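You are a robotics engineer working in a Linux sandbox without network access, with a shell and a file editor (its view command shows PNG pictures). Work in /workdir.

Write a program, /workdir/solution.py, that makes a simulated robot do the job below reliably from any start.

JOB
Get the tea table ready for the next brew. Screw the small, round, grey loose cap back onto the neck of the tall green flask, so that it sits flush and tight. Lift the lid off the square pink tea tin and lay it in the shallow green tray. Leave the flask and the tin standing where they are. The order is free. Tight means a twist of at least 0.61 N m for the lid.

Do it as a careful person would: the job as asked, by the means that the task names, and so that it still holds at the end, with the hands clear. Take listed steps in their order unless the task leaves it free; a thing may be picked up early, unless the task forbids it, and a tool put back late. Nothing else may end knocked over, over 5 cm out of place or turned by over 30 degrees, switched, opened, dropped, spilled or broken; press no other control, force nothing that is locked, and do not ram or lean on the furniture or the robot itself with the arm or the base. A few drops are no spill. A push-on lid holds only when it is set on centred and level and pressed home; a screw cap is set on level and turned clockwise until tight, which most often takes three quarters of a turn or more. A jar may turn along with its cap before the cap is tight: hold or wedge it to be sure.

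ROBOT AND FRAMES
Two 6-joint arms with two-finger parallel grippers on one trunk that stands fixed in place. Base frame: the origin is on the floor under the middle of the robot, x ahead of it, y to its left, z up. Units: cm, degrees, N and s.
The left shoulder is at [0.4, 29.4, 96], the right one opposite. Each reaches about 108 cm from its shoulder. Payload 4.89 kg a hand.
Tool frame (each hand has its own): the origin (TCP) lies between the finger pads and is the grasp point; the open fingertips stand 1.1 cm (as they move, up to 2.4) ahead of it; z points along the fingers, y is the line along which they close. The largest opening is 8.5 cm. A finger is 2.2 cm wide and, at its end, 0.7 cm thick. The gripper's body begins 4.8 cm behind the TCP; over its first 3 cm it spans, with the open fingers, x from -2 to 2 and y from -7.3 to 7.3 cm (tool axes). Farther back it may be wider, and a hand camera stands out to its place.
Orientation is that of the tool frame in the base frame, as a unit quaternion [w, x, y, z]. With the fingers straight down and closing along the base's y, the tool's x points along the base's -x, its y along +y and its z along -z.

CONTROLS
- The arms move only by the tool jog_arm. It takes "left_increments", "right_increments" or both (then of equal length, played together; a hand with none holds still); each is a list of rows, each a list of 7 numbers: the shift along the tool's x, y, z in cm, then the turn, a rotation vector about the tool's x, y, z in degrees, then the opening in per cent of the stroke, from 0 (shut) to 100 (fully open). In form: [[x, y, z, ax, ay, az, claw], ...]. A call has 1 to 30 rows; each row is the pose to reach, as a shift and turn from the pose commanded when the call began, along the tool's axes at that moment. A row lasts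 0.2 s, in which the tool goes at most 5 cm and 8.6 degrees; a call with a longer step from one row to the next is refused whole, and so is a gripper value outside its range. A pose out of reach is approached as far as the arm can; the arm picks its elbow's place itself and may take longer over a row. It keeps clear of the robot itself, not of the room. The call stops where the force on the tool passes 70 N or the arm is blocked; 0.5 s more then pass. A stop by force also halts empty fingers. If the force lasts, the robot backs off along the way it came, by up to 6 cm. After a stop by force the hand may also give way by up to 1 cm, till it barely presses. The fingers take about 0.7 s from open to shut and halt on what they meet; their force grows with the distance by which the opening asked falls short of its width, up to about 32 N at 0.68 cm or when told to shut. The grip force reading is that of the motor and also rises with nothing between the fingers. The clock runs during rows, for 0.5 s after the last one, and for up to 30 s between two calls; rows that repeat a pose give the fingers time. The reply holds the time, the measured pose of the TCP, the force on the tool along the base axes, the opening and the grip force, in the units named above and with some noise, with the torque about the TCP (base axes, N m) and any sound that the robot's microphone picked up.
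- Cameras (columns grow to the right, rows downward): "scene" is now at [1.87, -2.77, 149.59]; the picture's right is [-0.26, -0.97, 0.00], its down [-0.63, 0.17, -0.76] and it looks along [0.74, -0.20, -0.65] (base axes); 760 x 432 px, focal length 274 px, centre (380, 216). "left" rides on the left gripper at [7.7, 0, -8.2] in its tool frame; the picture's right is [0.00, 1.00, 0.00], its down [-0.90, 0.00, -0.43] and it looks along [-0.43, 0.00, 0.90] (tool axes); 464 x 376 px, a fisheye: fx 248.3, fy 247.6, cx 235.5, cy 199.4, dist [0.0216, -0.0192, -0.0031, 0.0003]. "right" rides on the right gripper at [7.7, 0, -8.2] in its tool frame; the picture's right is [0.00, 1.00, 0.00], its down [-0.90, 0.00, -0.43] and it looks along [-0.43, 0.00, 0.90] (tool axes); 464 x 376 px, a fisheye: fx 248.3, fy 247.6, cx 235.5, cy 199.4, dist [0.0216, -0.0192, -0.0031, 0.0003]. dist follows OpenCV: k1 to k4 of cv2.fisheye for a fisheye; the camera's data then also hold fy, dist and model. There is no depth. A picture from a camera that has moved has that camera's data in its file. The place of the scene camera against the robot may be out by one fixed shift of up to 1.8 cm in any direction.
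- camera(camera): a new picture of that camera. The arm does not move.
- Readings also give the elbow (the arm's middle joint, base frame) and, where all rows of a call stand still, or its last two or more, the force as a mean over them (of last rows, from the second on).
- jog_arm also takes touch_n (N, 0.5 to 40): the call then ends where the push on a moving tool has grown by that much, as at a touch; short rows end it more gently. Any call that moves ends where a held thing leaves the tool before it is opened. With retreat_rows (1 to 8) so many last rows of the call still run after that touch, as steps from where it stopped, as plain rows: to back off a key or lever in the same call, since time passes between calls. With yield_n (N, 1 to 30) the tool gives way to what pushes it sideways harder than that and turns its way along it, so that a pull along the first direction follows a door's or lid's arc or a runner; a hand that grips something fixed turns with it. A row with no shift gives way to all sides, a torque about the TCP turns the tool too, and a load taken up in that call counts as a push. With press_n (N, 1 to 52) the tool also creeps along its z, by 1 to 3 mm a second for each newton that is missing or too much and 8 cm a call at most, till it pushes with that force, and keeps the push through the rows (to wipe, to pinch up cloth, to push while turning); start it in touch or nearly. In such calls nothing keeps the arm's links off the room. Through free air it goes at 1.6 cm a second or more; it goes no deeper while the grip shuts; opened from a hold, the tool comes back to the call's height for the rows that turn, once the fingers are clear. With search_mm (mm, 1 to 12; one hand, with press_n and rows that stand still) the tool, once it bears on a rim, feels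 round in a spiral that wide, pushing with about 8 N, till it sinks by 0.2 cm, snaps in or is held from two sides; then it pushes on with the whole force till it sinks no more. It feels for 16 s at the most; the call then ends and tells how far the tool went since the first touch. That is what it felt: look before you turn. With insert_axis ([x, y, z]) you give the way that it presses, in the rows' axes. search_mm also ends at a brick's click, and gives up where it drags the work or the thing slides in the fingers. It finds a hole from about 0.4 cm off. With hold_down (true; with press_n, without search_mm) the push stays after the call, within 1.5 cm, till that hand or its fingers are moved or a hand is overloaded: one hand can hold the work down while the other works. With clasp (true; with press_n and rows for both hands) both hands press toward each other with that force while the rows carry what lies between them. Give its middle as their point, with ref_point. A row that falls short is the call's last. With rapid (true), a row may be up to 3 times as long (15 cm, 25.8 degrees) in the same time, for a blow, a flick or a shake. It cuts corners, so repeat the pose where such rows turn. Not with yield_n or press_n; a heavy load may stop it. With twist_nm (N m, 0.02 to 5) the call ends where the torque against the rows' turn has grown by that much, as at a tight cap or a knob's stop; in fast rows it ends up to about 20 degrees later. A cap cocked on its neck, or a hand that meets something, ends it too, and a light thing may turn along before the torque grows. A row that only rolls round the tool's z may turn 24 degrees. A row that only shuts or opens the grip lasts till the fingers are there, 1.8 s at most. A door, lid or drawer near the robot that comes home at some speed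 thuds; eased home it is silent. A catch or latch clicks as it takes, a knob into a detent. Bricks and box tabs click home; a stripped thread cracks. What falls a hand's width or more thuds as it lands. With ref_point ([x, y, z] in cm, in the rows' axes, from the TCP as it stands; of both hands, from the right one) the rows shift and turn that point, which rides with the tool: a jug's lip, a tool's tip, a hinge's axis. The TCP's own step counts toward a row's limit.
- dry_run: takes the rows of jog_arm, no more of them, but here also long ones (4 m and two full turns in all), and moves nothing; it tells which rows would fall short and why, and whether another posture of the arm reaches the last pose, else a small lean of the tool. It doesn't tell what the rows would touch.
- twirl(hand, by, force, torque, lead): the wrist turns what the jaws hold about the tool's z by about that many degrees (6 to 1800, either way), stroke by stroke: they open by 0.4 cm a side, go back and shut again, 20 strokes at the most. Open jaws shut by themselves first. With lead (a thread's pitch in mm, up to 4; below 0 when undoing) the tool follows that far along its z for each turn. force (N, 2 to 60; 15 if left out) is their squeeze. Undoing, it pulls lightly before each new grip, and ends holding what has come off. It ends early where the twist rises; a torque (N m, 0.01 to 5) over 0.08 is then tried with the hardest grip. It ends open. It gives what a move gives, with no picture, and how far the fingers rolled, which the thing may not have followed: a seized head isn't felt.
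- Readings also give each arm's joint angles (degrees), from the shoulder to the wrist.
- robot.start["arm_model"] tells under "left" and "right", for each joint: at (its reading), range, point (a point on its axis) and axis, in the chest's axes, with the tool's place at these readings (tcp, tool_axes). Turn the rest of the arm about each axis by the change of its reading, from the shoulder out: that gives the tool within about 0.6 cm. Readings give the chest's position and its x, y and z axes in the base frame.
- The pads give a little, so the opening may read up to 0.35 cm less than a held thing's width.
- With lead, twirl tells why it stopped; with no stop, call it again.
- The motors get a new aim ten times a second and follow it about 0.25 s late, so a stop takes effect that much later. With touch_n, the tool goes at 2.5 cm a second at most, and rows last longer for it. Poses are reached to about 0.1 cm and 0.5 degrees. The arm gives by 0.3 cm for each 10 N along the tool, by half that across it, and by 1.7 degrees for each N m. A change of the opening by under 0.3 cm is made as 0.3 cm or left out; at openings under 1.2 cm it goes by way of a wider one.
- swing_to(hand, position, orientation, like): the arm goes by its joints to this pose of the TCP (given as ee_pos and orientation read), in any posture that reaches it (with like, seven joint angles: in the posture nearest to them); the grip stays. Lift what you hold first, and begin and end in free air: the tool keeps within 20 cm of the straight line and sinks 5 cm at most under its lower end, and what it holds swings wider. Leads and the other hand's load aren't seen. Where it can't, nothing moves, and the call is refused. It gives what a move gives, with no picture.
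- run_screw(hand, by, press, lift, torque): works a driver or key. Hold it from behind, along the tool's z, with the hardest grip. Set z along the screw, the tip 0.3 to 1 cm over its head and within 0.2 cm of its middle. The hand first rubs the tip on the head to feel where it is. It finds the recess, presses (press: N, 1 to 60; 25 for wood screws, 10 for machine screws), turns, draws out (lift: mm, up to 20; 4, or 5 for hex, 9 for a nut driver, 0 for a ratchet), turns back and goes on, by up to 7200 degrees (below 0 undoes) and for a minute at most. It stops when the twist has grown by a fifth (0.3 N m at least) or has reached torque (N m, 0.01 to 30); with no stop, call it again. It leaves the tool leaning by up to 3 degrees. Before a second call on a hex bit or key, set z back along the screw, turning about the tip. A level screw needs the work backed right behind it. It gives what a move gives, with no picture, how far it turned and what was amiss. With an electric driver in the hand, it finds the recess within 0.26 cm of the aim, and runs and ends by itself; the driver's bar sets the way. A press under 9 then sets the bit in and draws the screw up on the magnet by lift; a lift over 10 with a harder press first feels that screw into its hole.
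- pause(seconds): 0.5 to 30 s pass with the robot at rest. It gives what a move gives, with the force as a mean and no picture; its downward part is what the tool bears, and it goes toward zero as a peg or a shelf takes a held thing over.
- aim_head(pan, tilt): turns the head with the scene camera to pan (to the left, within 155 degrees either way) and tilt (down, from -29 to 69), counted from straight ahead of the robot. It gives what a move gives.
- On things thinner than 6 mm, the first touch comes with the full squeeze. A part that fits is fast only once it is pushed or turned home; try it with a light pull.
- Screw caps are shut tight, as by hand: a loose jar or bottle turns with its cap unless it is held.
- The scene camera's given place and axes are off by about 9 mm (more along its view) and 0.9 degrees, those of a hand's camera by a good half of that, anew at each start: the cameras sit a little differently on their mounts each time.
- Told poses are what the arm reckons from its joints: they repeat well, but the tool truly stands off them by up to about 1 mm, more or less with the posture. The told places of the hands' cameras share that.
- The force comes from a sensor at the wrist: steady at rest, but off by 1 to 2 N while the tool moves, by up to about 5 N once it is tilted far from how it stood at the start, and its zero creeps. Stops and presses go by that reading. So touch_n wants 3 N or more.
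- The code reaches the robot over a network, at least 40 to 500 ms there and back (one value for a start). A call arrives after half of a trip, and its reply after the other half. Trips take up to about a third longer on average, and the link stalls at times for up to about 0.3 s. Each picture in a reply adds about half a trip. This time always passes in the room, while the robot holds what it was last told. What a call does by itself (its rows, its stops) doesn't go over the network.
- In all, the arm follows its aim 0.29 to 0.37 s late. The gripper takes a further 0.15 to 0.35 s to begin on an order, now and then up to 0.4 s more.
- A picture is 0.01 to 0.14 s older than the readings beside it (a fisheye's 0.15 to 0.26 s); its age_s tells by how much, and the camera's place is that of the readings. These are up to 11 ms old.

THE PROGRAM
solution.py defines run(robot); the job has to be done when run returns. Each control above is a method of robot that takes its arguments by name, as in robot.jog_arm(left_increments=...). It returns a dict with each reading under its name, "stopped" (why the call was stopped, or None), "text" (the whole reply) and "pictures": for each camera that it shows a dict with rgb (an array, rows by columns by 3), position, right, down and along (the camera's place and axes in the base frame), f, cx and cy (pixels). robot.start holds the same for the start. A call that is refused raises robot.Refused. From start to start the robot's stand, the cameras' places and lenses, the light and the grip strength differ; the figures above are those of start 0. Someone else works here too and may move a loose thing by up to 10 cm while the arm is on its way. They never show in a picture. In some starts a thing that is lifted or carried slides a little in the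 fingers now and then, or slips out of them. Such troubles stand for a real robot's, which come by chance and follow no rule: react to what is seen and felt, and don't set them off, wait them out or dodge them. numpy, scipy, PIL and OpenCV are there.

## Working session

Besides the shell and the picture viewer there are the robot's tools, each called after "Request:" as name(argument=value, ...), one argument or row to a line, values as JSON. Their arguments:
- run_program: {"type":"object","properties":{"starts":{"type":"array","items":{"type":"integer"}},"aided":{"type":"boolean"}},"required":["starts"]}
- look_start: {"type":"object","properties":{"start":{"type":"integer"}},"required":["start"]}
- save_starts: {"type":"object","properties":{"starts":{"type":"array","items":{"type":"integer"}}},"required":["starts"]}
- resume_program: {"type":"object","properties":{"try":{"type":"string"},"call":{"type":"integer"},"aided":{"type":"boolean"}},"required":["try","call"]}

Start 0 reads:
time_s: 0.0
left_ee_pos: [36.29, 13.74, 128.17]
left_orientation: [0.0, 0.0, 1.0, 0.0]
left_force: [0.0, 0.0, 0.0]
left_torque: [0.0, 0.0, 0.0]
left_gripper_width: 8.52
left_grip_force: 0.0
left_joint angles: [24.1, -9.8, 0.0, 78.1, 68.2, 90.0, 24.1]
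left_elbow: [-0.9, 44.3, 137.92]
right_ee_pos: [49.09, -27.07, 119.15]
right_orientation: [0.0, 0.0, 1.0, 0.0]
right_force: [0.0, 0.0, 0.0]
right_torque: [0.0, 0.0, 0.0]
right_gripper_width: 8.52
right_grip_force: 0.0
right_joint angles: [2.0, -7.1, 0.0, 89.5, 82.4, 90.0, 2.1]
right_elbow: [0.72, -41.48, 138.19]
chest position: [0.0, 0.01, 96.0]
chest axes: [[1.0, 0.0, 0.0], [0.0, 1.0, 0.0], [0.0, 0.0, 1.0]]
head pan, tilt: [-14.9, 40.3]
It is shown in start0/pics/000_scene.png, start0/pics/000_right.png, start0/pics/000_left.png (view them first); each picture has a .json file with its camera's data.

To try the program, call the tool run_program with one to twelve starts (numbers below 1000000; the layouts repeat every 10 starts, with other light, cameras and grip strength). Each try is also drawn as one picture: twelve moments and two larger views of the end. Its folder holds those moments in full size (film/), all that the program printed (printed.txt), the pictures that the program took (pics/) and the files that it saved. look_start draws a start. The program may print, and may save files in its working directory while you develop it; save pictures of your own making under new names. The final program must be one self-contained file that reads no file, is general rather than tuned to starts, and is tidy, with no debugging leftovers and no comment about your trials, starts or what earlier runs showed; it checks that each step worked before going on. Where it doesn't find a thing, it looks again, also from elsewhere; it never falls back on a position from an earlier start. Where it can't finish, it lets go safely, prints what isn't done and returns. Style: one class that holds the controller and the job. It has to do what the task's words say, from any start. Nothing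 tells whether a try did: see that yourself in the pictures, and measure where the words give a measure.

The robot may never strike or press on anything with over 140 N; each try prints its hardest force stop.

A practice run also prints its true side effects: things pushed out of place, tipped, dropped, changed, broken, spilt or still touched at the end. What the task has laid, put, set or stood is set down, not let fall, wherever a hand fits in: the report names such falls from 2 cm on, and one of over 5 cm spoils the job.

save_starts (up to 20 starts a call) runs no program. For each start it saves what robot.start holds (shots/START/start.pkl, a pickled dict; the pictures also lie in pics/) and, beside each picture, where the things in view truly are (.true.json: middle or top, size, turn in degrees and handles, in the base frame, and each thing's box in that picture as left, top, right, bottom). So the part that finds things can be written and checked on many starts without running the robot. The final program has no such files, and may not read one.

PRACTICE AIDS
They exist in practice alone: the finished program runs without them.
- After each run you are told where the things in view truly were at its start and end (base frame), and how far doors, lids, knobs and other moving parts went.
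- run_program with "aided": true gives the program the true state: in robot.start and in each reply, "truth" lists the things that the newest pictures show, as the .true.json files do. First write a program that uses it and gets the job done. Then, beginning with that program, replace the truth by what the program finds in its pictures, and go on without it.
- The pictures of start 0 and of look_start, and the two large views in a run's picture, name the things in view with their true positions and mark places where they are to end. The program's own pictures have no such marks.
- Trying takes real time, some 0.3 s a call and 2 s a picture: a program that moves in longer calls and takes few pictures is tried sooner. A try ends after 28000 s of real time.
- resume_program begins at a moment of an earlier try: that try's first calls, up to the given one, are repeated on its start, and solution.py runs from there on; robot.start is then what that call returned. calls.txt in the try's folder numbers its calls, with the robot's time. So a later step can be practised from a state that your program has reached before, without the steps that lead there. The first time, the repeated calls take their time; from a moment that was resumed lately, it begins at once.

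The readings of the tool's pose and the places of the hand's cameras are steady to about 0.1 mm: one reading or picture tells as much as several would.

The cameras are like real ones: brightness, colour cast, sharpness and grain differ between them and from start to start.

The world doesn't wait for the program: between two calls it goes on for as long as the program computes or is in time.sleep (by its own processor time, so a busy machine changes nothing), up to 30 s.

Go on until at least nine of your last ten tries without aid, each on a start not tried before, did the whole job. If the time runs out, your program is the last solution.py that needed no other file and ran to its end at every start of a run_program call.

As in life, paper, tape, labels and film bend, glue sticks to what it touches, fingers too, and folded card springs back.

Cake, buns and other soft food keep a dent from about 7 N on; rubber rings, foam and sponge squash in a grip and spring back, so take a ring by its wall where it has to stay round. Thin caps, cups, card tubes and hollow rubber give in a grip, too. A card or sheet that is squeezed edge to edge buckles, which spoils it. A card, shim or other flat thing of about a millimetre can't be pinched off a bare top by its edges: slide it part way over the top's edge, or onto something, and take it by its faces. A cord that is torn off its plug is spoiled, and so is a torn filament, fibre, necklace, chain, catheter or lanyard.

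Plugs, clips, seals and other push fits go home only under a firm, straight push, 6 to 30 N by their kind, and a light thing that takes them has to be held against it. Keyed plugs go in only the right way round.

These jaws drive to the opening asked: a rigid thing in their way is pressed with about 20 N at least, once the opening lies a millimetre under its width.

```bash
cd /workdir; ls -laR . | head -50; cat start0/pics/*.json; nproc; free -g; python3 -c "import cv2, scipy, numpy; print(cv2.__version__, scipy.__version__, numpy.__version__)"; python3 --version; pip list 2>/dev/null
```

```text
.:
total 16
drwxr-xr-x  4 agent agent 4096 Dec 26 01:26 .
drwxr-xr-x 22 root  root  4096 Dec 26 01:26 ..
drwxr-xr-x  2 agent agent 4096 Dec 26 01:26 pics
drwxr-xr-x  3 agent agent 4096 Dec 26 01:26 start0

./pics:
total 8
drwxr-xr-x 2 agent agent 4096 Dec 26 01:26 .
drwxr-xr-x 4 agent agent 4096 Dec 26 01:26 ..

./start0:
total 12
drwxr-xr-x 3 agent agent 4096 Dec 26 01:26 .
drwxr-xr-x 4 agent agent 4096 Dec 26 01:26 ..
drwxr-xr-x 2 agent agent 4096 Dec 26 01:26 pics

./start0/pics:
total 924
drwxr-xr-x 2 agent agent   4096 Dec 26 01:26 .
drwxr-xr-x 3 agent agent   4096 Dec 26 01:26 ..
-rw-r--r-- 1 agent agent    266 Jan  1  1970 000_left.json
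-rw-r--r-- 1 agent agent 263231 Jan  1  1970 000_left.png
-rw-r--r-- 1 agent agent    272 Jan  1  1970 000_right.json
-rw-r--r-- 1 agent agent 232146 Jan  1  1970 000_right.png
-rw-r--r-- 1 agent agent    195 Jan  1  1970 000_scene.json
-rw-r--r-- 1 agent agent 422186 Jan  1  1970 000_scene.png
{"position": [28.68, 13.87, 136.31], "right": [0.0014, 1.0, 0.0002], "down": [0.9029, -0.0014, 0.43], "along": [0.43, -0.0004, -0.9029], "f": 248.3, "cx": 235.5, "cy": 199.4, "fy": 247.6, "dist": [0.0216, -0.0192, -0.0031, 0.0003], "model": "fisheye", "age_s": 0.24}{"position": [41.38, -26.94, 127.26], "right": [0.0017, 1.0, 0.0004], "down": [0.9024, -0.0017, 0.4308], "along": [0.4308, -0.0004, -0.9024], "f": 248.3, "cx": 235.5, "cy": 199.4, "fy": 247.6, "dist": [0.0216, -0.0192, -0.0031, 0.0003], "model": "fisheye", "age_s": 0.219}{"position": [1.87, -2.77, 149.59], "right": [-0.2564, -0.9666, 0.0], "down": [-0.6254, 0.1659, -0.7624], "along": [0.7369, -0.1955, -0.6471], "f": 273.8, "cx": 380.0, "cy": 216.0, "age_s": 0.03}2
               total        used        free      shared  buff/cache   available
Mem:               3           0           3           0           0           3
Swap:              0           0           0
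4.12.0 1.16.1 2.3.5
Python 3.13.15
```

View /workdir/start0/pics/000_scene.png

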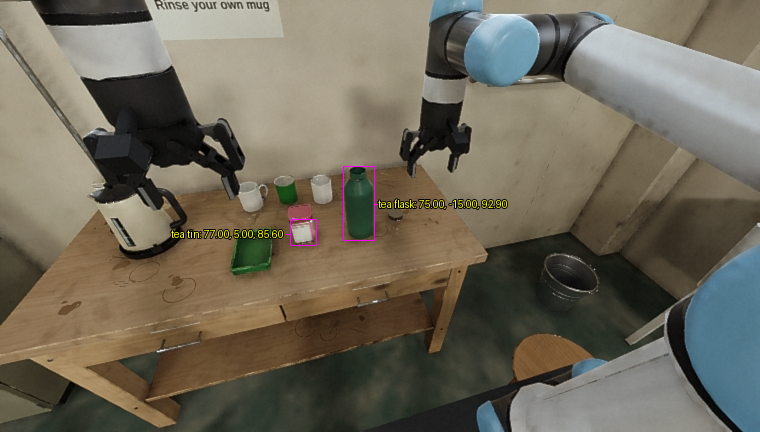

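View /workdir/start0/pics/000_right.png

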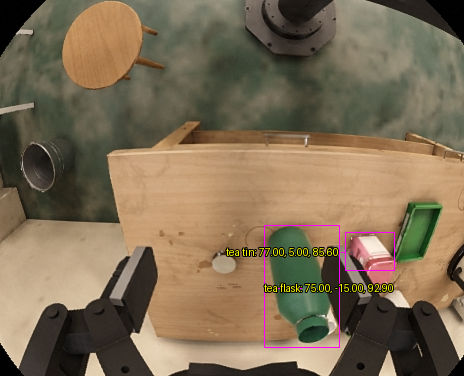

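View /workdir/start0/pics/000_left.png

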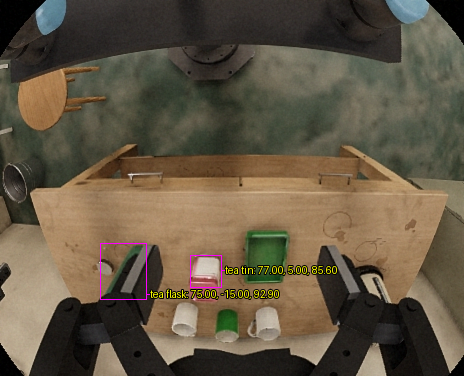

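Request:
save_starts(
  starts=[0,1,2,3,4,5,6,7,8,9,10,11,12,13,14,15,16,17,18,19],
)

```text
shots/0: start.pkl, pics/000_scene.true.json, pics/000_right.true.json, pics/000_left.true.json
shots/1: start.pkl, pics/000_scene.true.json, pics/000_right.true.json, pics/000_left.true.json
shots/2: start.pkl, pics/000_scene.true.json, pics/000_right.true.json, pics/000_left.true.json
shots/3: start.pkl, pics/000_scene.true.json, pics/000_right.true.json, pics/000_left.true.json
shots/4: start.pkl, pics/000_scene.true.json, pics/000_right.true.json, pics/000_left.true.json
shots/5: start.pkl, pics/000_scene.true.json, pics/000_right.true.json, pics/000_left.true.json
shots/6: start.pkl, pics/000_scene.true.json, pics/000_right.true.json, pics/000_left.true.json
shots/7: start.pkl, pics/000_scene.true.json, pics/000_right.true.json, pics/000_left.true.json
shots/8: start.pkl, pics/000_scene.true.json, pics/000_right.true.json, pics/000_left.true.json
shots/9: start.pkl, pics/000_scene.true.json, pics/000_right.true.json, pics/000_left.true.json
shots/10: start.pkl, pics/000_scene.true.json, pics/000_right.true.json, pics/000_left.true.json
shots/11: start.pkl, pics/000_scene.true.json, pics/000_right.true.json, pics/000_left.true.json
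shots/12: start.pkl, pics/000_scene.true.json, pics/000_right.true.json, pics/000_left.true.json
shots/13: start.pkl, pics/000_scene.true.json, pics/000_right.true.json, pics/000_left.true.json
shots/14: start.pkl, pics/000_scene.true.json, pics/000_right.true.json, pics/000_left.true.json
shots/15: start.pkl, pics/000_scene.true.json, pics/000_right.true.json, pics/000_left.true.json
shots/16: start.pkl, pics/000_scene.true.json, pics/000_right.true.json, pics/000_left.true.json
shots/17: start.pkl, pics/000_scene.true.json, pics/000_right.true.json, pics/000_left.true.json
shots/18: start.pkl, pics/000_scene.true.json, pics/000_right.true.json, pics/000_left.true.json
shots/19: start.pkl, pics/000_scene.true.json, pics/000_right.true.json, pics/000_left.true.json
```

```bash
cd /workdir; ls -R shots/0; for f in shots/0/pics/*.true.json; do echo $f; cat $f; echo; done; python3 -c "
import pickle
d=pickle.load(open('shots/0/start.pkl','rb'))
for k,v in d.items():
    if k=='pictures':
        for kk,vv in v.items(): print(kk,{a:(b if a!='rgb' else b.shape) for a,b in vv.items()})
    else: print(k,':',v)
"
```

```text
shots/0:
pics
start.pkl

shots/0/pics:
000_left.json
000_left.png
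000_left.true.json
000_right.json
000_right.png
000_right.true.json
000_scene.json
000_scene.png
000_scene.true.json
shots/0/pics/000_left.true.json
{"time_s": 0.0, "things": [{"name": "tea flask", "centre": [75.0, -15.0, 92.9], "size": [10.0, 10.0, 25.8], "yaw": 0.0, "tilt": 0, "foot_top_z": [80.0, 105.8], "box": [100, 243, 146, 299]}, {"name": "tea tin", "centre": [77.0, 5.0, 85.6], "size": [7.4, 7.4, 11.3], "yaw": 0.0, "tilt": 0, "foot_top_z": [80.0, 91.3], "box": [190, 255, 221, 287]}]}
shots/0/pics/000_right.true.json
{"time_s": 0.0, "things": [{"name": "tea flask", "centre": [75.0, -15.0, 92.9], "size": [10.0, 10.0, 25.8], "yaw": 0.0, "tilt": 0, "foot_top_z": [80.0, 105.8], "box": [264, 225, 339, 347]}, {"name": "tea tin", "centre": [77.0, 5.0, 85.6], "size": [7.4, 7.4, 11.3], "yaw": 0.0, "tilt": 0, "foot_top_z": [80.0, 91.3], "box": [345, 232, 394, 270]}]}
shots/0/pics/000_scene.true.json
{"time_s": 0.0, "things": [{"name": "tea flask", "centre": [75.0, -15.0, 92.9], "size": [10.0, 10.0, 25.8], "yaw": 0.0, "tilt": 0, "foot_top_z": [80.0, 105.8], "box": [343, 166, 374, 240]}, {"name": "tea tin", "centre": [77.0, 5.0, 85.6], "size": [7.4, 7.4, 11.3], "yaw": 0.0, "tilt": 0, "foot_top_z": [80.0, 91.3], "box": [290, 219, 316, 245]}]}
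stopped : None
text : time_s: 0.0
left_ee_pos: [36.29, 13.74, 128.17]
left_orientation: [0.0, 0.0, 1.0, 0.0]
left_force: [0.0, 0.0, 0.0]
left_torque: [0.0, 0.0, 0.0]
left_gripper_width: 8.52
left_grip_force: 0.0
left_joint angles: [24.1, -9.8, 0.0, 78.1, 68.2, 90.0, 24.1]
left_elbow: [-0.9, 44.3, 137.92]
right_ee_pos: [49.09, -27.07, 119.15]
right_orientation: [0.0, 0.0, 1.0, 0.0]
right_force: [0.0, 0.0, 0.0]
right_torque: [0.0, 0.0, 0.0]
right_gripper_width: 8.52
right_grip_force: 0.0
right_joint angles: [2.0, -7.1, 0.0, 89.5, 82.4, 90.0, 2.1]
right_elbow: [0.72, -41.48, 138.19]
chest position: [0.0, 0.01, 96.0]
chest axes: [[1.0, 0.0, 0.0], [0.0, 1.0, 0.0], [0.0, 0.0, 1.0]]
head pan, tilt: [-14.9, 40.3]
time_s : 0.0
left_ee_pos : [36.29, 13.74, 128.17]
left_orientation : [0.0, 0.0, 1.0, 0.0]
left_force : [0.0, 0.0, 0.0]
left_torque : [0.0, 0.0, 0.0]
left_gripper_width : 8.52
left_grip_force : 0.0
left_joint angles : [24.1, -9.8, 0.0, 78.1, 68.2, 90.0, 24.1]
left_elbow : [-0.9, 44.3, 137.92]
right_ee_pos : [49.09, -27.07, 119.15]
right_orientation : [0.0, 0.0, 1.0, 0.0]
right_force : [0.0, 0.0, 0.0]
right_torque : [0.0, 0.0, 0.0]
right_gripper_width : 8.52
right_grip_force : 0.0
right_joint angles : [2.0, -7.1, 0.0, 89.5, 82.4, 90.0, 2.1]
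right_elbow : [0.72, -41.48, 138.19]
chest position : [0.0, 0.01, 96.0]
chest axes : [[1.0, 0.0, 0.0], [0.0, 1.0, 0.0], [0.0, 0.0, 1.0]]
head pan, tilt : [-14.9, 40.3]
scene {'position': array([  1.87,  -2.77, 149.59]), 'right': array([-0.2564, -0.9666,  0.    ]), 'down': array([-0.6254,  0.1659, -0.7624]), 'along': array([ 0.7369, -0.1955, -0.6471]), 'f': 273.8, 'cx': 380.0, 'cy': 216.0, 'age_s': 0.03, 'rgb': (432, 760, 3)}
right {'position': array([ 41.38, -26.94, 127.26]), 'right': array([1.7e-03, 1.0e+00, 4.0e-04]), 'down': array([ 0.9024, -0.0017,  0.4308]), 'along': array([ 4.308e-01, -4.000e-04, -9.024e-01]), 'f': 248.3, 'cx': 235.5, 'cy': 199.4, 'fy': 247.6, 'dist': array([ 0.0216, -0.0192, -0.0031,  0.0003]), 'model': 'fisheye', 'age_s': 0.219, 'rgb': (376, 464, 3)}
left {'position': array([ 28.68,  13.87, 136.31]), 'right': array([1.4e-03, 1.0e+00, 2.0e-04]), 'down': array([ 0.9029, -0.0014,  0.43  ]), 'along': array([ 4.300e-01, -4.000e-04, -9.029e-01]), 'f': 248.3, 'cx': 235.5, 'cy': 199.4, 'fy': 247.6, 'dist': array([ 0.0216, -0.0192, -0.0031,  0.0003]), 'model': 'fisheye', 'age_s': 0.24, 'rgb': (376, 464, 3)}
arm_model : {'left': {'at': [24.14, -9.77, 0.0, 78.06, 68.24, 89.98, 24.14], 'range': [[-170.0, 170.0], [-95.0, 112.0], [0.0, 0.0], [2.0, 164.0], [-66.0, 273.0], [-170.0, 170.0], [-175.0, 175.0]], 'point': [[6.0, 42.0, 0.0], [0.36, 29.41, 0.0], [0.36, 29.41, 0.0], [-0.87, 44.31, 41.88], [32.37, 29.42, 56.39], [27.17, 17.83, 56.39], [36.29, 13.74, 46.38]], 'axis': [[0.0, 0.0, -1.0], [0.4089, 0.9126, 0.0], [0.0, 0.0, 0.0], [0.4089, 0.9126, 0.0], [-0.4089, -0.9126, 0.0], [0.9126, -0.4089, -0.0008], [0.0009, 0.0, 1.0]], 'slides': [False, False, False, False, False, False, False], 'tcp': [36.28, 13.74, 32.17], 'tool_axes': [[-1.0, -0.0001, 0.0009], [-0.0001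, 1.0, 0.0], [-0.0009, 0.0, -1.0]]}, 'right': {'at': [2.04, -7.08, 0.0, 89.48, 82.4, 89.99, 2.05], 'range': [[-170.0, 170.0], [-95.0, 112.0], [0.0, 0.0], [2.0, 164.0], [-66.0, 273.0], [-170.0, 170.0], [-175.0, 175.0]], 'point': [[6.0, -42.0, 0.0], [5.51, -28.21, 0.0], [5.51, -28.21, 0.0], [0.74, -41.49, 42.18], [39.57, -40.1, 47.36], [39.12, -27.41, 47.36], [49.11, -27.05, 37.36]], 'axis': [[0.0, 0.0, 1.0], [-0.0356, 0.9994, 0.0], [0.0, 0.0, 0.0], [-0.0356, 0.9994, 0.0], [0.0356, -0.9994, 0.0], [-0.9994, -0.0356, 0.0001], [-0.0001, 0.0002, -1.0]], 'slides': [False, False, False, False, False, False, False], 'tcp': [49.11, -27.05, 23.15], 'tool_axes': [[-1.0, 0.0002, 0.0001], [0.0002, 1.0, 0.0002], [-0.0001, 0.0002, -1.0]]}}
```

```bash
cd /workdir; cat > summ.py <<'E'
import pickle, json, sys, numpy as np
from PIL import Image
for s in map(int,sys.argv[1:]):
    d=pickle.load(open(f'shots/{s}/start.pkl','rb'))
    th={}
    for c in ['scene','left','right']:
        for t in json.load(open(f'shots/{s}/pics/000_{c}.true.json'))['things']:
            th[t['name']]={k:v for k,v in t.items() if k not in('box','name')}
    print(s,d['left_ee_pos'],d['right_ee_pos'],d['chest position'],d['head pan, tilt'],d['pictures']['scene']['position'],d['pictures']['scene']['f'],d['pictures']['left']['f'])
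    for k,v in th.items(): print('   ',k,v)
E
python3 summ.py $(seq 0 19)
python3 - <<'E'
import pickle, numpy as np
from PIL import Image
for name,rng in (('a',range(0,6)),('b',range(6,12)),('c',range(12,18))):
    ims=[pickle.load(open(f'/workdir/shots/{s}/start.pkl','rb'))['pictures']['scene']['rgb'] for s in rng]
    Image.fromarray(np.vstack([np.hstack(ims[i:i+2]) for i in range(0,6,2)])).save(f'/workdir/m_{name}.png')
E
```

```text
0 [36.29, 13.74, 128.17] [49.09, -27.07, 119.15] [0.0, 0.01, 96.0] [-14.9, 40.3] [  1.87  -2.77 149.59] 273.8 248.3
    tea flask {'centre': [75.0, -15.0, 92.9], 'size': [10.0, 10.0, 25.8], 'yaw': 0.0, 'tilt': 0, 'foot_top_z': [80.0, 105.8]}
    tea tin {'centre': [77.0, 5.0, 85.6], 'size': [7.4, 7.4, 11.3], 'yaw': 0.0, 'tilt': 0, 'foot_top_z': [80.0, 91.3]}
1 [51.43, 22.36, 121.37] [44.28, -17.04, 122.75] [-0.01, -0.0, 96.01] [-5.9, 50.2] [  1.    -0.99 147.82] 284.9 248.3
    tea flask {'centre': [70.0, -10.0, 92.9], 'size': [10.0, 10.0, 25.8], 'yaw': 0.0, 'tilt': 0, 'foot_top_z': [80.0, 105.8]}
    tea tin {'centre': [72.0, 10.0, 85.6], 'size': [7.4, 7.4, 11.3], 'yaw': 0.0, 'tilt': 0, 'foot_top_z': [80.0, 91.3]}
    lid {'centre': [72.0, 10.0, 90.7], 'size': [8.2, 8.2, 1.8], 'yaw': 0.0, 'tilt': 0, 'foot_top_z': [89.8, 91.6]}
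    kit tray {'centre': [68.0, 27.0, 81.5], 'size': [17.0, 11.0, 3.0], 'yaw': 0.0, 'tilt': 0, 'foot_top_z': [80.0, 83.0]}
2 [44.72, 15.71, 123.16] [52.77, -18.91, 119.03] [0.02, 0.0, 96.0] [5.8, 45.8] [  1.56   1.03 148.59] 279.4 248.3
    tea flask {'centre': [75.0, -10.0, 92.9], 'size': [10.0, 10.0, 25.8], 'yaw': 0.0, 'tilt': 0, 'foot_top_z': [80.0, 105.8]}
    tea tin {'centre': [77.0, 10.0, 85.6], 'size': [7.4, 7.4, 11.3], 'yaw': 0.0, 'tilt': 0, 'foot_top_z': [80.0, 91.3]}
3 [35.74, 15.08, 129.41] [52.12, -20.68, 120.73] [-0.01, 0.01, 95.99] [1.2, 47.5] [  1.4    0.22 148.29] 321.7 248.3
    tea flask {'centre': [75.0, -15.0, 92.9], 'size': [10.0, 10.0, 25.8], 'yaw': 0.0, 'tilt': 0, 'foot_top_z': [80.0, 105.8]}
    tea tin {'centre': [77.0, 5.0, 85.6], 'size': [7.4, 7.4, 11.3], 'yaw': 0.0, 'tilt': 0, 'foot_top_z': [80.0, 91.3]}
4 [36.07, 14.29, 128.01] [35.69, -15.28, 129.64] [-0.02, 0.0, 96.0] [-9.5, 39.7] [  2.14  -1.79 149.7 ] 318.0 248.3
    tea flask {'centre': [70.0, -10.0, 92.9], 'size': [10.0, 10.0, 25.8], 'yaw': 0.0, 'tilt': 0, 'foot_top_z': [80.0, 105.8]}
    tea tin {'centre': [72.0, 10.0, 85.6], 'size': [7.4, 7.4, 11.3], 'yaw': 0.0, 'tilt': 0, 'foot_top_z': [80.0, 91.3]}
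5 [51.46, 22.16, 122.13] [51.39, -22.31, 119.49] [-0.01, -0.0, 95.99] [-5.7, 33.4] [  2.8   -1.14 150.94] 288.1 248.3
    tea flask {'centre': [75.0, -10.0, 92.9], 'size': [10.0, 10.0, 25.8], 'yaw': 0.0, 'tilt': 0, 'foot_top_z': [80.0, 105.8]}
    tea tin {'centre': [77.0, 10.0, 85.6], 'size': [7.4, 7.4, 11.3], 'yaw': 0.0, 'tilt': 0, 'foot_top_z': [80.0, 91.3]}
    lid {'centre': [77.0, 10.0, 90.7], 'size': [8.2, 8.2, 1.8], 'yaw': 0.0, 'tilt': 0, 'foot_top_z': [89.8, 91.6]}
6 [36.93, 11.8, 128.28] [41.16, -23.54, 128.96] [-0.0, -0.0, 95.99] [9.7, 44.5] [  1.61   1.75 148.81] 358.8 248.3
    tea flask {'centre': [75.0, -15.0, 92.9], 'size': [10.0, 10.0, 25.8], 'yaw': 0.0, 'tilt': 0, 'foot_top_z': [80.0, 105.8]}
    tea tin {'centre': [77.0, 5.0, 85.6], 'size': [7.4, 7.4, 11.3], 'yaw': 0.0, 'tilt': 0, 'foot_top_z': [80.0, 91.3]}
7 [43.45, 19.07, 126.54] [52.6, -19.34, 119.35] [-0.01, -0.01, 96.01] [16.2, 43.1] [  1.51   2.95 149.08] 324.7 248.3
    tea flask {'centre': [70.0, -10.0, 92.9], 'size': [10.0, 10.0, 25.8], 'yaw': 0.0, 'tilt': 0, 'foot_top_z': [80.0, 105.8]}
    tea tin {'centre': [72.0, 10.0, 85.6], 'size': [7.4, 7.4, 11.3], 'yaw': 0.0, 'tilt': 0, 'foot_top_z': [80.0, 91.3]}
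    lid {'centre': [75.0, -25.0, 80.9], 'size': [5.8, 5.8, 1.8], 'yaw': 0.0, 'tilt': 0, 'foot_top_z': [80.0, 81.8]}
8 [51.85, 21.18, 121.41] [34.63, -17.51, 129.18] [0.01, -0.01, 96.01] [1.5, 28.5] [  3.2    0.31 151.93] 285.2 248.3
    tea flask {'centre': [75.0, -10.0, 92.9], 'size': [10.0, 10.0, 25.8], 'yaw': 0.0, 'tilt': 0, 'foot_top_z': [80.0, 105.8]}
    tea tin {'centre': [77.0, 10.0, 85.6], 'size': [7.4, 7.4, 11.3], 'yaw': 0.0, 'tilt': 0, 'foot_top_z': [80.0, 91.3]}
    lid {'centre': [77.0, 10.0, 90.7], 'size': [8.2, 8.2, 1.8], 'yaw': 0.0, 'tilt': 0, 'foot_top_z': [89.8, 91.6]}
9 [44.61, 16.03, 122.07] [49.23, -26.84, 122.4] [0.01, -0.01, 96.0] [-1.8, 26.8] [  3.3   -0.37 152.28] 279.9 248.3
    tea flask {'centre': [75.0, -15.0, 92.9], 'size': [10.0, 10.0, 25.8], 'yaw': 0.0, 'tilt': 0, 'foot_top_z': [80.0, 105.8]}
    tea tin {'centre': [77.0, 5.0, 85.6], 'size': [7.4, 7.4, 11.3], 'yaw': 0.0, 'tilt': 0, 'foot_top_z': [80.0, 91.3]}
10 [44.56, 16.27, 122.11] [52.35, -20.12, 119.25] [0.01, 0.0, 96.0] [9.0, 42.7] [  1.84   1.66 149.14] 352.5 248.3
    tea flask {'centre': [75.0, -15.0, 92.9], 'size': [10.0, 10.0, 25.8], 'yaw': 0.0, 'tilt': 0, 'foot_top_z': [80.0, 105.8]}
    tea tin {'centre': [77.0, 5.0, 85.6], 'size': [7.4, 7.4, 11.3], 'yaw': 0.0, 'tilt': 0, 'foot_top_z': [80.0, 91.3]}
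11 [49.88, 25.59, 122.82] [45.02, -15.04, 119.71] [-0.01, -0.01, 96.01] [0.4, 40.3] [2.2300e+00 7.0000e-02 1.4959e+02] 322.4 248.3
    tea flask {'centre': [70.0, -10.0, 92.9], 'size': [10.0, 10.0, 25.8], 'yaw': 0.0, 'tilt': 0, 'foot_top_z': [80.0, 105.8]}
    tea tin {'centre': [72.0, 10.0, 85.6], 'size': [7.4, 7.4, 11.3], 'yaw': 0.0, 'tilt': 0, 'foot_top_z': [80.0, 91.3]}
    lid {'centre': [72.0, 10.0, 90.7], 'size': [8.2, 8.2, 1.8], 'yaw': 0.0, 'tilt': 0, 'foot_top_z': [89.8, 91.6]}
12 [35.77, 15.07, 127.01] [42.11, -21.73, 126.26] [-0.0, -0.01, 96.01] [7.9, 41.9] [  1.96   1.47 149.3 ] 278.3 248.3
    tea flask {'centre': [75.0, -10.0, 92.9], 'size': [10.0, 10.0, 25.8], 'yaw': 0.0, 'tilt': 0, 'foot_top_z': [80.0, 105.8]}
    tea tin {'centre': [77.0, 10.0, 85.6], 'size': [7.4, 7.4, 11.3], 'yaw': 0.0, 'tilt': 0, 'foot_top_z': [80.0, 91.3]}
13 [51.97, 21.06, 119.57] [51.67, -21.73, 120.09] [-0.0, -0.0, 95.98] [-15.8, 44.3] [  1.39  -2.83 148.86] 336.7 248.3
    tea flask {'centre': [75.0, -15.0, 92.9], 'size': [10.0, 10.0, 25.8], 'yaw': 0.0, 'tilt': 0, 'foot_top_z': [80.0, 105.8]}
    tea tin {'centre': [77.0, 5.0, 85.6], 'size': [7.4, 7.4, 11.3], 'yaw': 0.0, 'tilt': 0, 'foot_top_z': [80.0, 91.3]}
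    lid {'centre': [77.0, 5.0, 90.7], 'size': [8.2, 8.2, 1.8], 'yaw': 0.0, 'tilt': 0, 'foot_top_z': [89.8, 91.6]}
    kit tray {'centre': [73.0, 22.0, 81.5], 'size': [17.0, 11.0, 3.0], 'yaw': 0.0, 'tilt': 0, 'foot_top_z': [80.0, 83.0]}
14 [44.56, 16.13, 124.04] [36.18, -14.18, 127.55] [-0.0, -0.01, 96.0] [6.0, 48.8] [  1.18   1.03 148.07] 357.9 248.3
    tea flask {'centre': [70.0, -10.0, 92.9], 'size': [10.0, 10.0, 25.8], 'yaw': 0.0, 'tilt': 0, 'foot_top_z': [80.0, 105.8]}
    tea tin {'centre': [72.0, 10.0, 85.6], 'size': [7.4, 7.4, 11.3], 'yaw': 0.0, 'tilt': 0, 'foot_top_z': [80.0, 91.3]}
    lid {'centre': [72.0, 10.0, 90.7], 'size': [8.2, 8.2, 1.8], 'yaw': 0.0, 'tilt': 0, 'foot_top_z': [89.8, 91.6]}
15 [41.94, 22.12, 125.87] [36.61, -12.84, 126.08] [0.03, -0.0, 96.01] [6.0, 30.2] [  3.03   1.22 151.59] 293.0 248.3
    tea flask {'centre': [75.0, -10.0, 92.9], 'size': [10.0, 10.0, 25.8], 'yaw': 0.0, 'tilt': 0, 'foot_top_z': [80.0, 105.8]}
    tea tin {'centre': [77.0, 10.0, 85.6], 'size': [7.4, 7.4, 11.3], 'yaw': 0.0, 'tilt': 0, 'foot_top_z': [80.0, 91.3]}
16 [45.73, 12.67, 119.0] [48.59, -27.83, 119.09] [0.02, -0.01, 96.0] [-17.9, 33.3] [  2.31  -3.53 150.96] 334.9 248.3
    tea flask {'centre': [75.0, -15.0, 92.9], 'size': [10.0, 10.0, 25.8], 'yaw': 0.0, 'tilt': 0, 'foot_top_z': [80.0, 105.8]}
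    tea tin {'centre': [77.0, 5.0, 85.6], 'size': [7.4, 7.4, 11.3], 'yaw': 0.0, 'tilt': 0, 'foot_top_z': [80.0, 91.3]}
    lid {'centre': [77.0, 5.0, 90.7], 'size': [8.2, 8.2, 1.8], 'yaw': 0.0, 'tilt': 0, 'foot_top_z': [89.8, 91.6]}
17 [42.79, 20.47, 125.26] [50.42, -24.46, 123.06] [-0.01, -0.0, 96.0] [7.6, 40.3] [  2.14   1.43 149.6 ] 321.3 248.3
    tea flask {'centre': [70.0, -10.0, 92.9], 'size': [10.0, 10.0, 25.8], 'yaw': 0.0, 'tilt': 0, 'foot_top_z': [80.0, 105.8]}
    tea tin {'centre': [72.0, 10.0, 85.6], 'size': [7.4, 7.4, 11.3], 'yaw': 0.0, 'tilt': 0, 'foot_top_z': [80.0, 91.3]}
18 [41.68, 22.67, 128.14] [35.16, -16.48, 128.41] [-0.03, -0.0, 95.99] [-14.6, 37.8] [  2.11  -2.79 150.07] 282.2 248.3
    tea flask {'centre': [75.0, -10.0, 92.9], 'size': [10.0, 10.0, 25.8], 'yaw': 0.0, 'tilt': 0, 'foot_top_z': [80.0, 105.8]}
    tea tin {'centre': [77.0, 10.0, 85.6], 'size': [7.4, 7.4, 11.3], 'yaw': 0.0, 'tilt': 0, 'foot_top_z': [80.0, 91.3]}
19 [51.65, 21.84, 120.39] [41.42, -22.92, 127.71] [0.01, 0.0, 95.99] [14.9, 46.3] [  1.22   2.61 148.51] 276.9 248.3
    tea flask {'centre': [75.0, -15.0, 92.9], 'size': [10.0, 10.0, 25.8], 'yaw': 0.0, 'tilt': 0, 'foot_top_z': [80.0, 105.8]}
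    tea tin {'centre': [77.0, 5.0, 85.6], 'size': [7.4, 7.4, 11.3], 'yaw': 0.0, 'tilt': 0, 'foot_top_z': [80.0, 91.3]}
    lid {'centre': [77.0, 5.0, 90.7], 'size': [8.2, 8.2, 1.8], 'yaw': 0.0, 'tilt': 0, 'foot_top_z': [89.8, 91.6]}
    kit tray {'centre': [73.0, 22.0, 81.5], 'size': [17.0, 11.0, 3.0], 'yaw': 0.0, 'tilt': 0, 'foot_top_z': [80.0, 83.0]}
```

View /workdir/m_a.png

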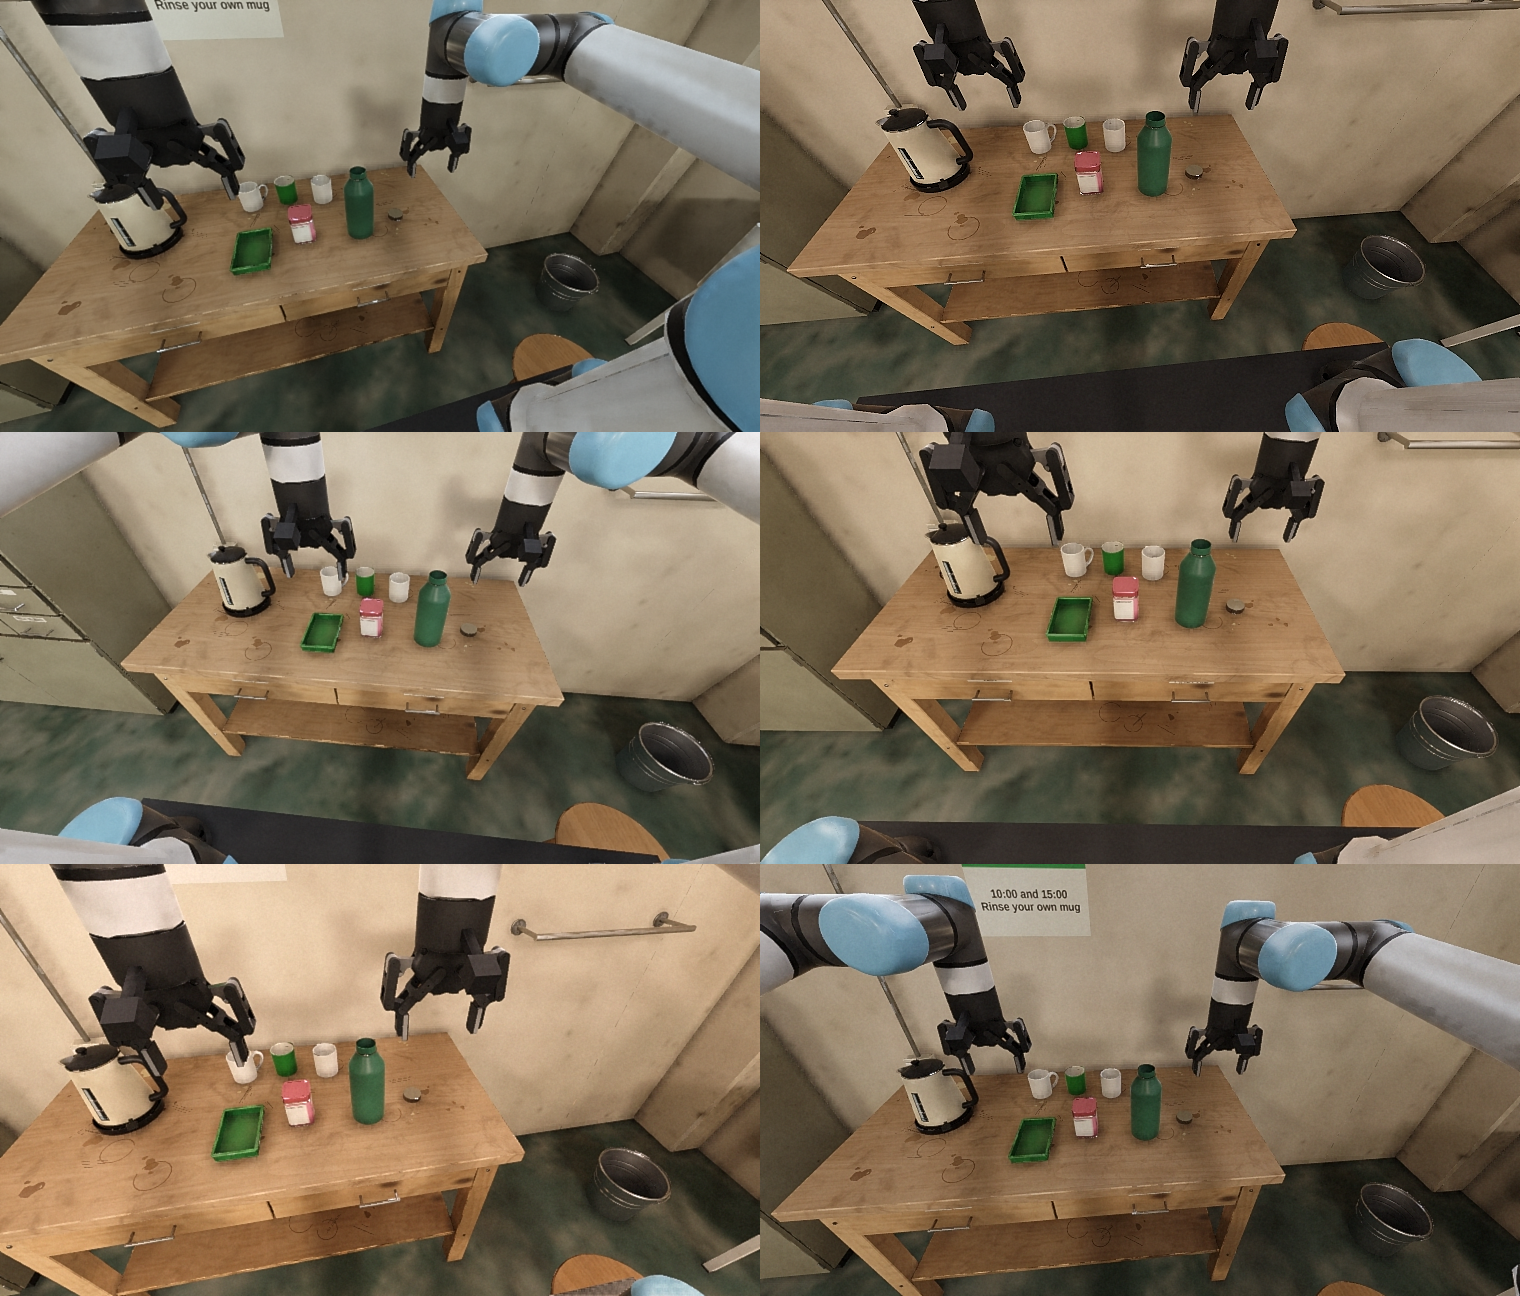

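View /workdir/m_b.png

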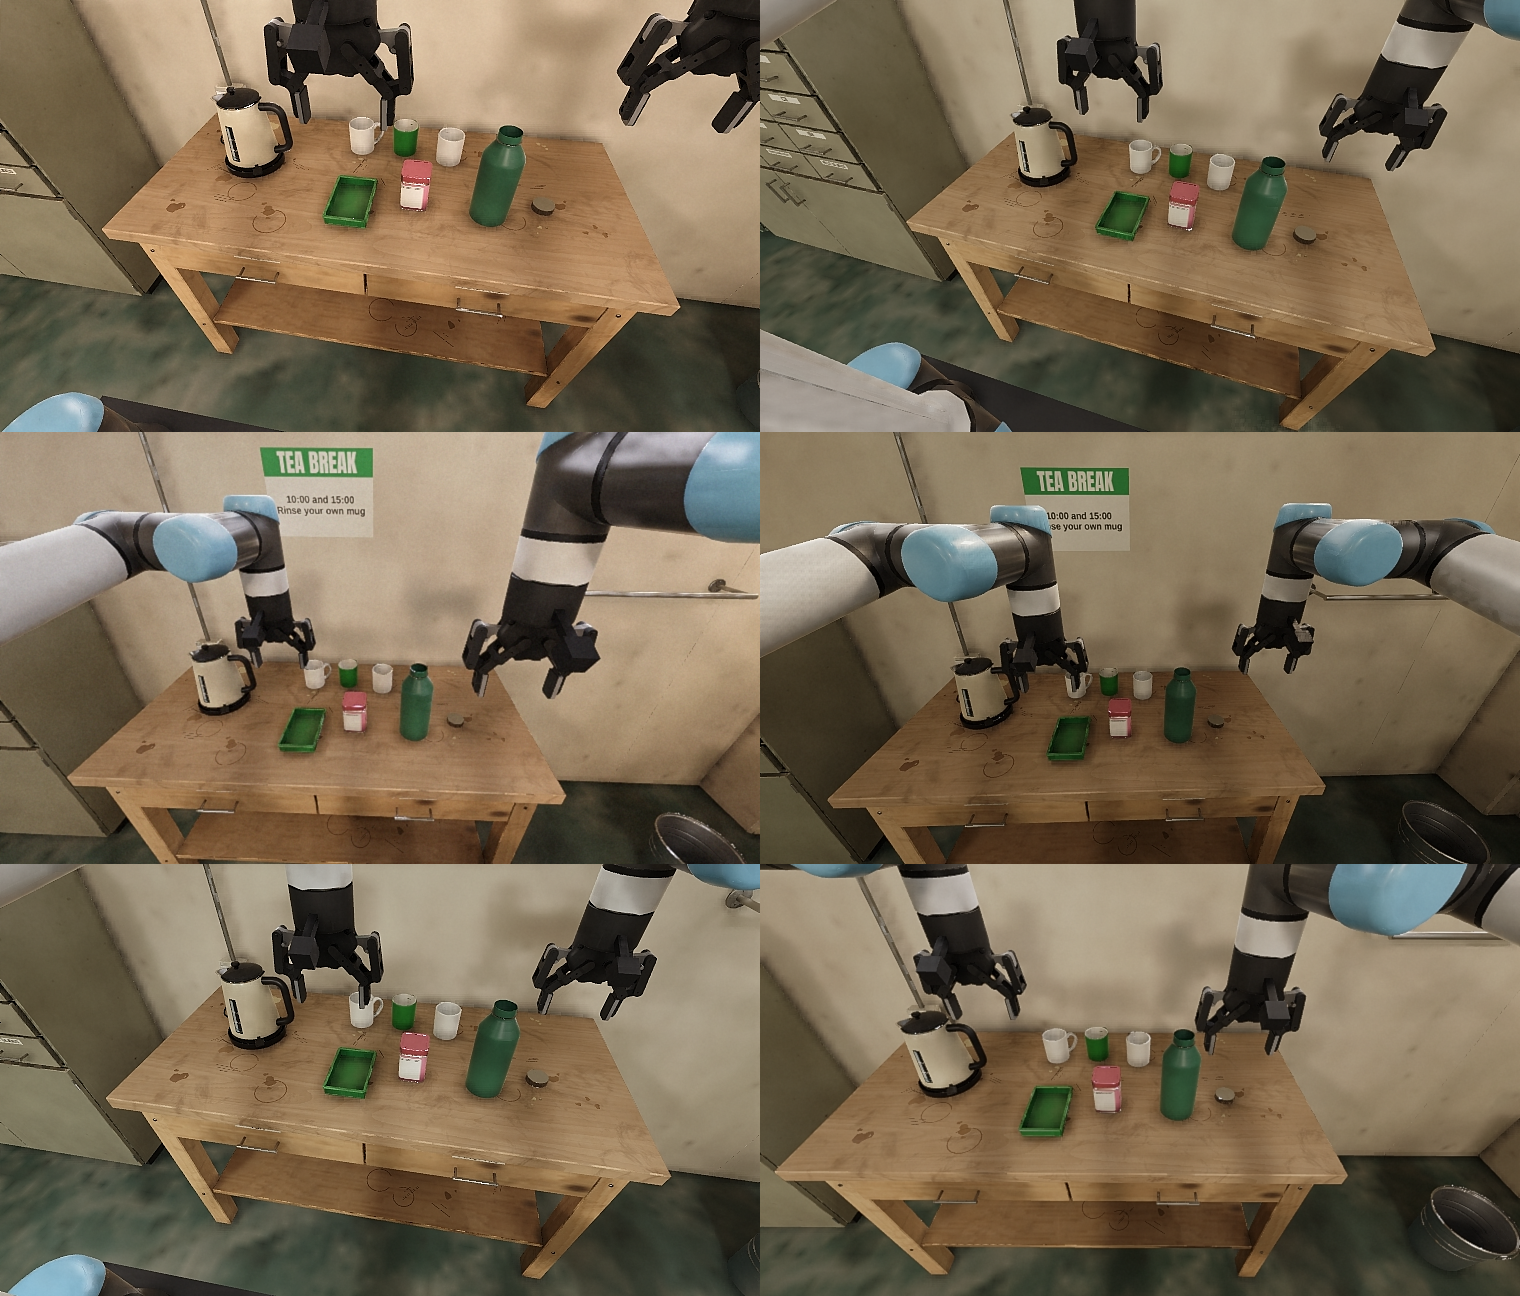

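```bash
cd /workdir; python3 - <<'E'
import pickle, numpy as np, cv2
from PIL import Image
d=pickle.load(open('shots/6/start.pkl','rb'))
a=d['pictures']['scene']['rgb'][100:245,300:590]
a=cv2.resize(a,None,fx=5,fy=5,interpolation=cv2.INTER_CUBIC)
Image.fromarray(a).save('z1.png')
d=pickle.load(open('shots/13/start.pkl','rb'))
a=d['pictures']['right']['rgb'];b=d['pictures']['left']['rgb']
Image.fromarray(cv2.resize(np.hstack([a,b]),None,fx=1.8,fy=1.8,interpolation=cv2.INTER_CUBIC)).save('z2.png')
E
```

```text
(no output)
```

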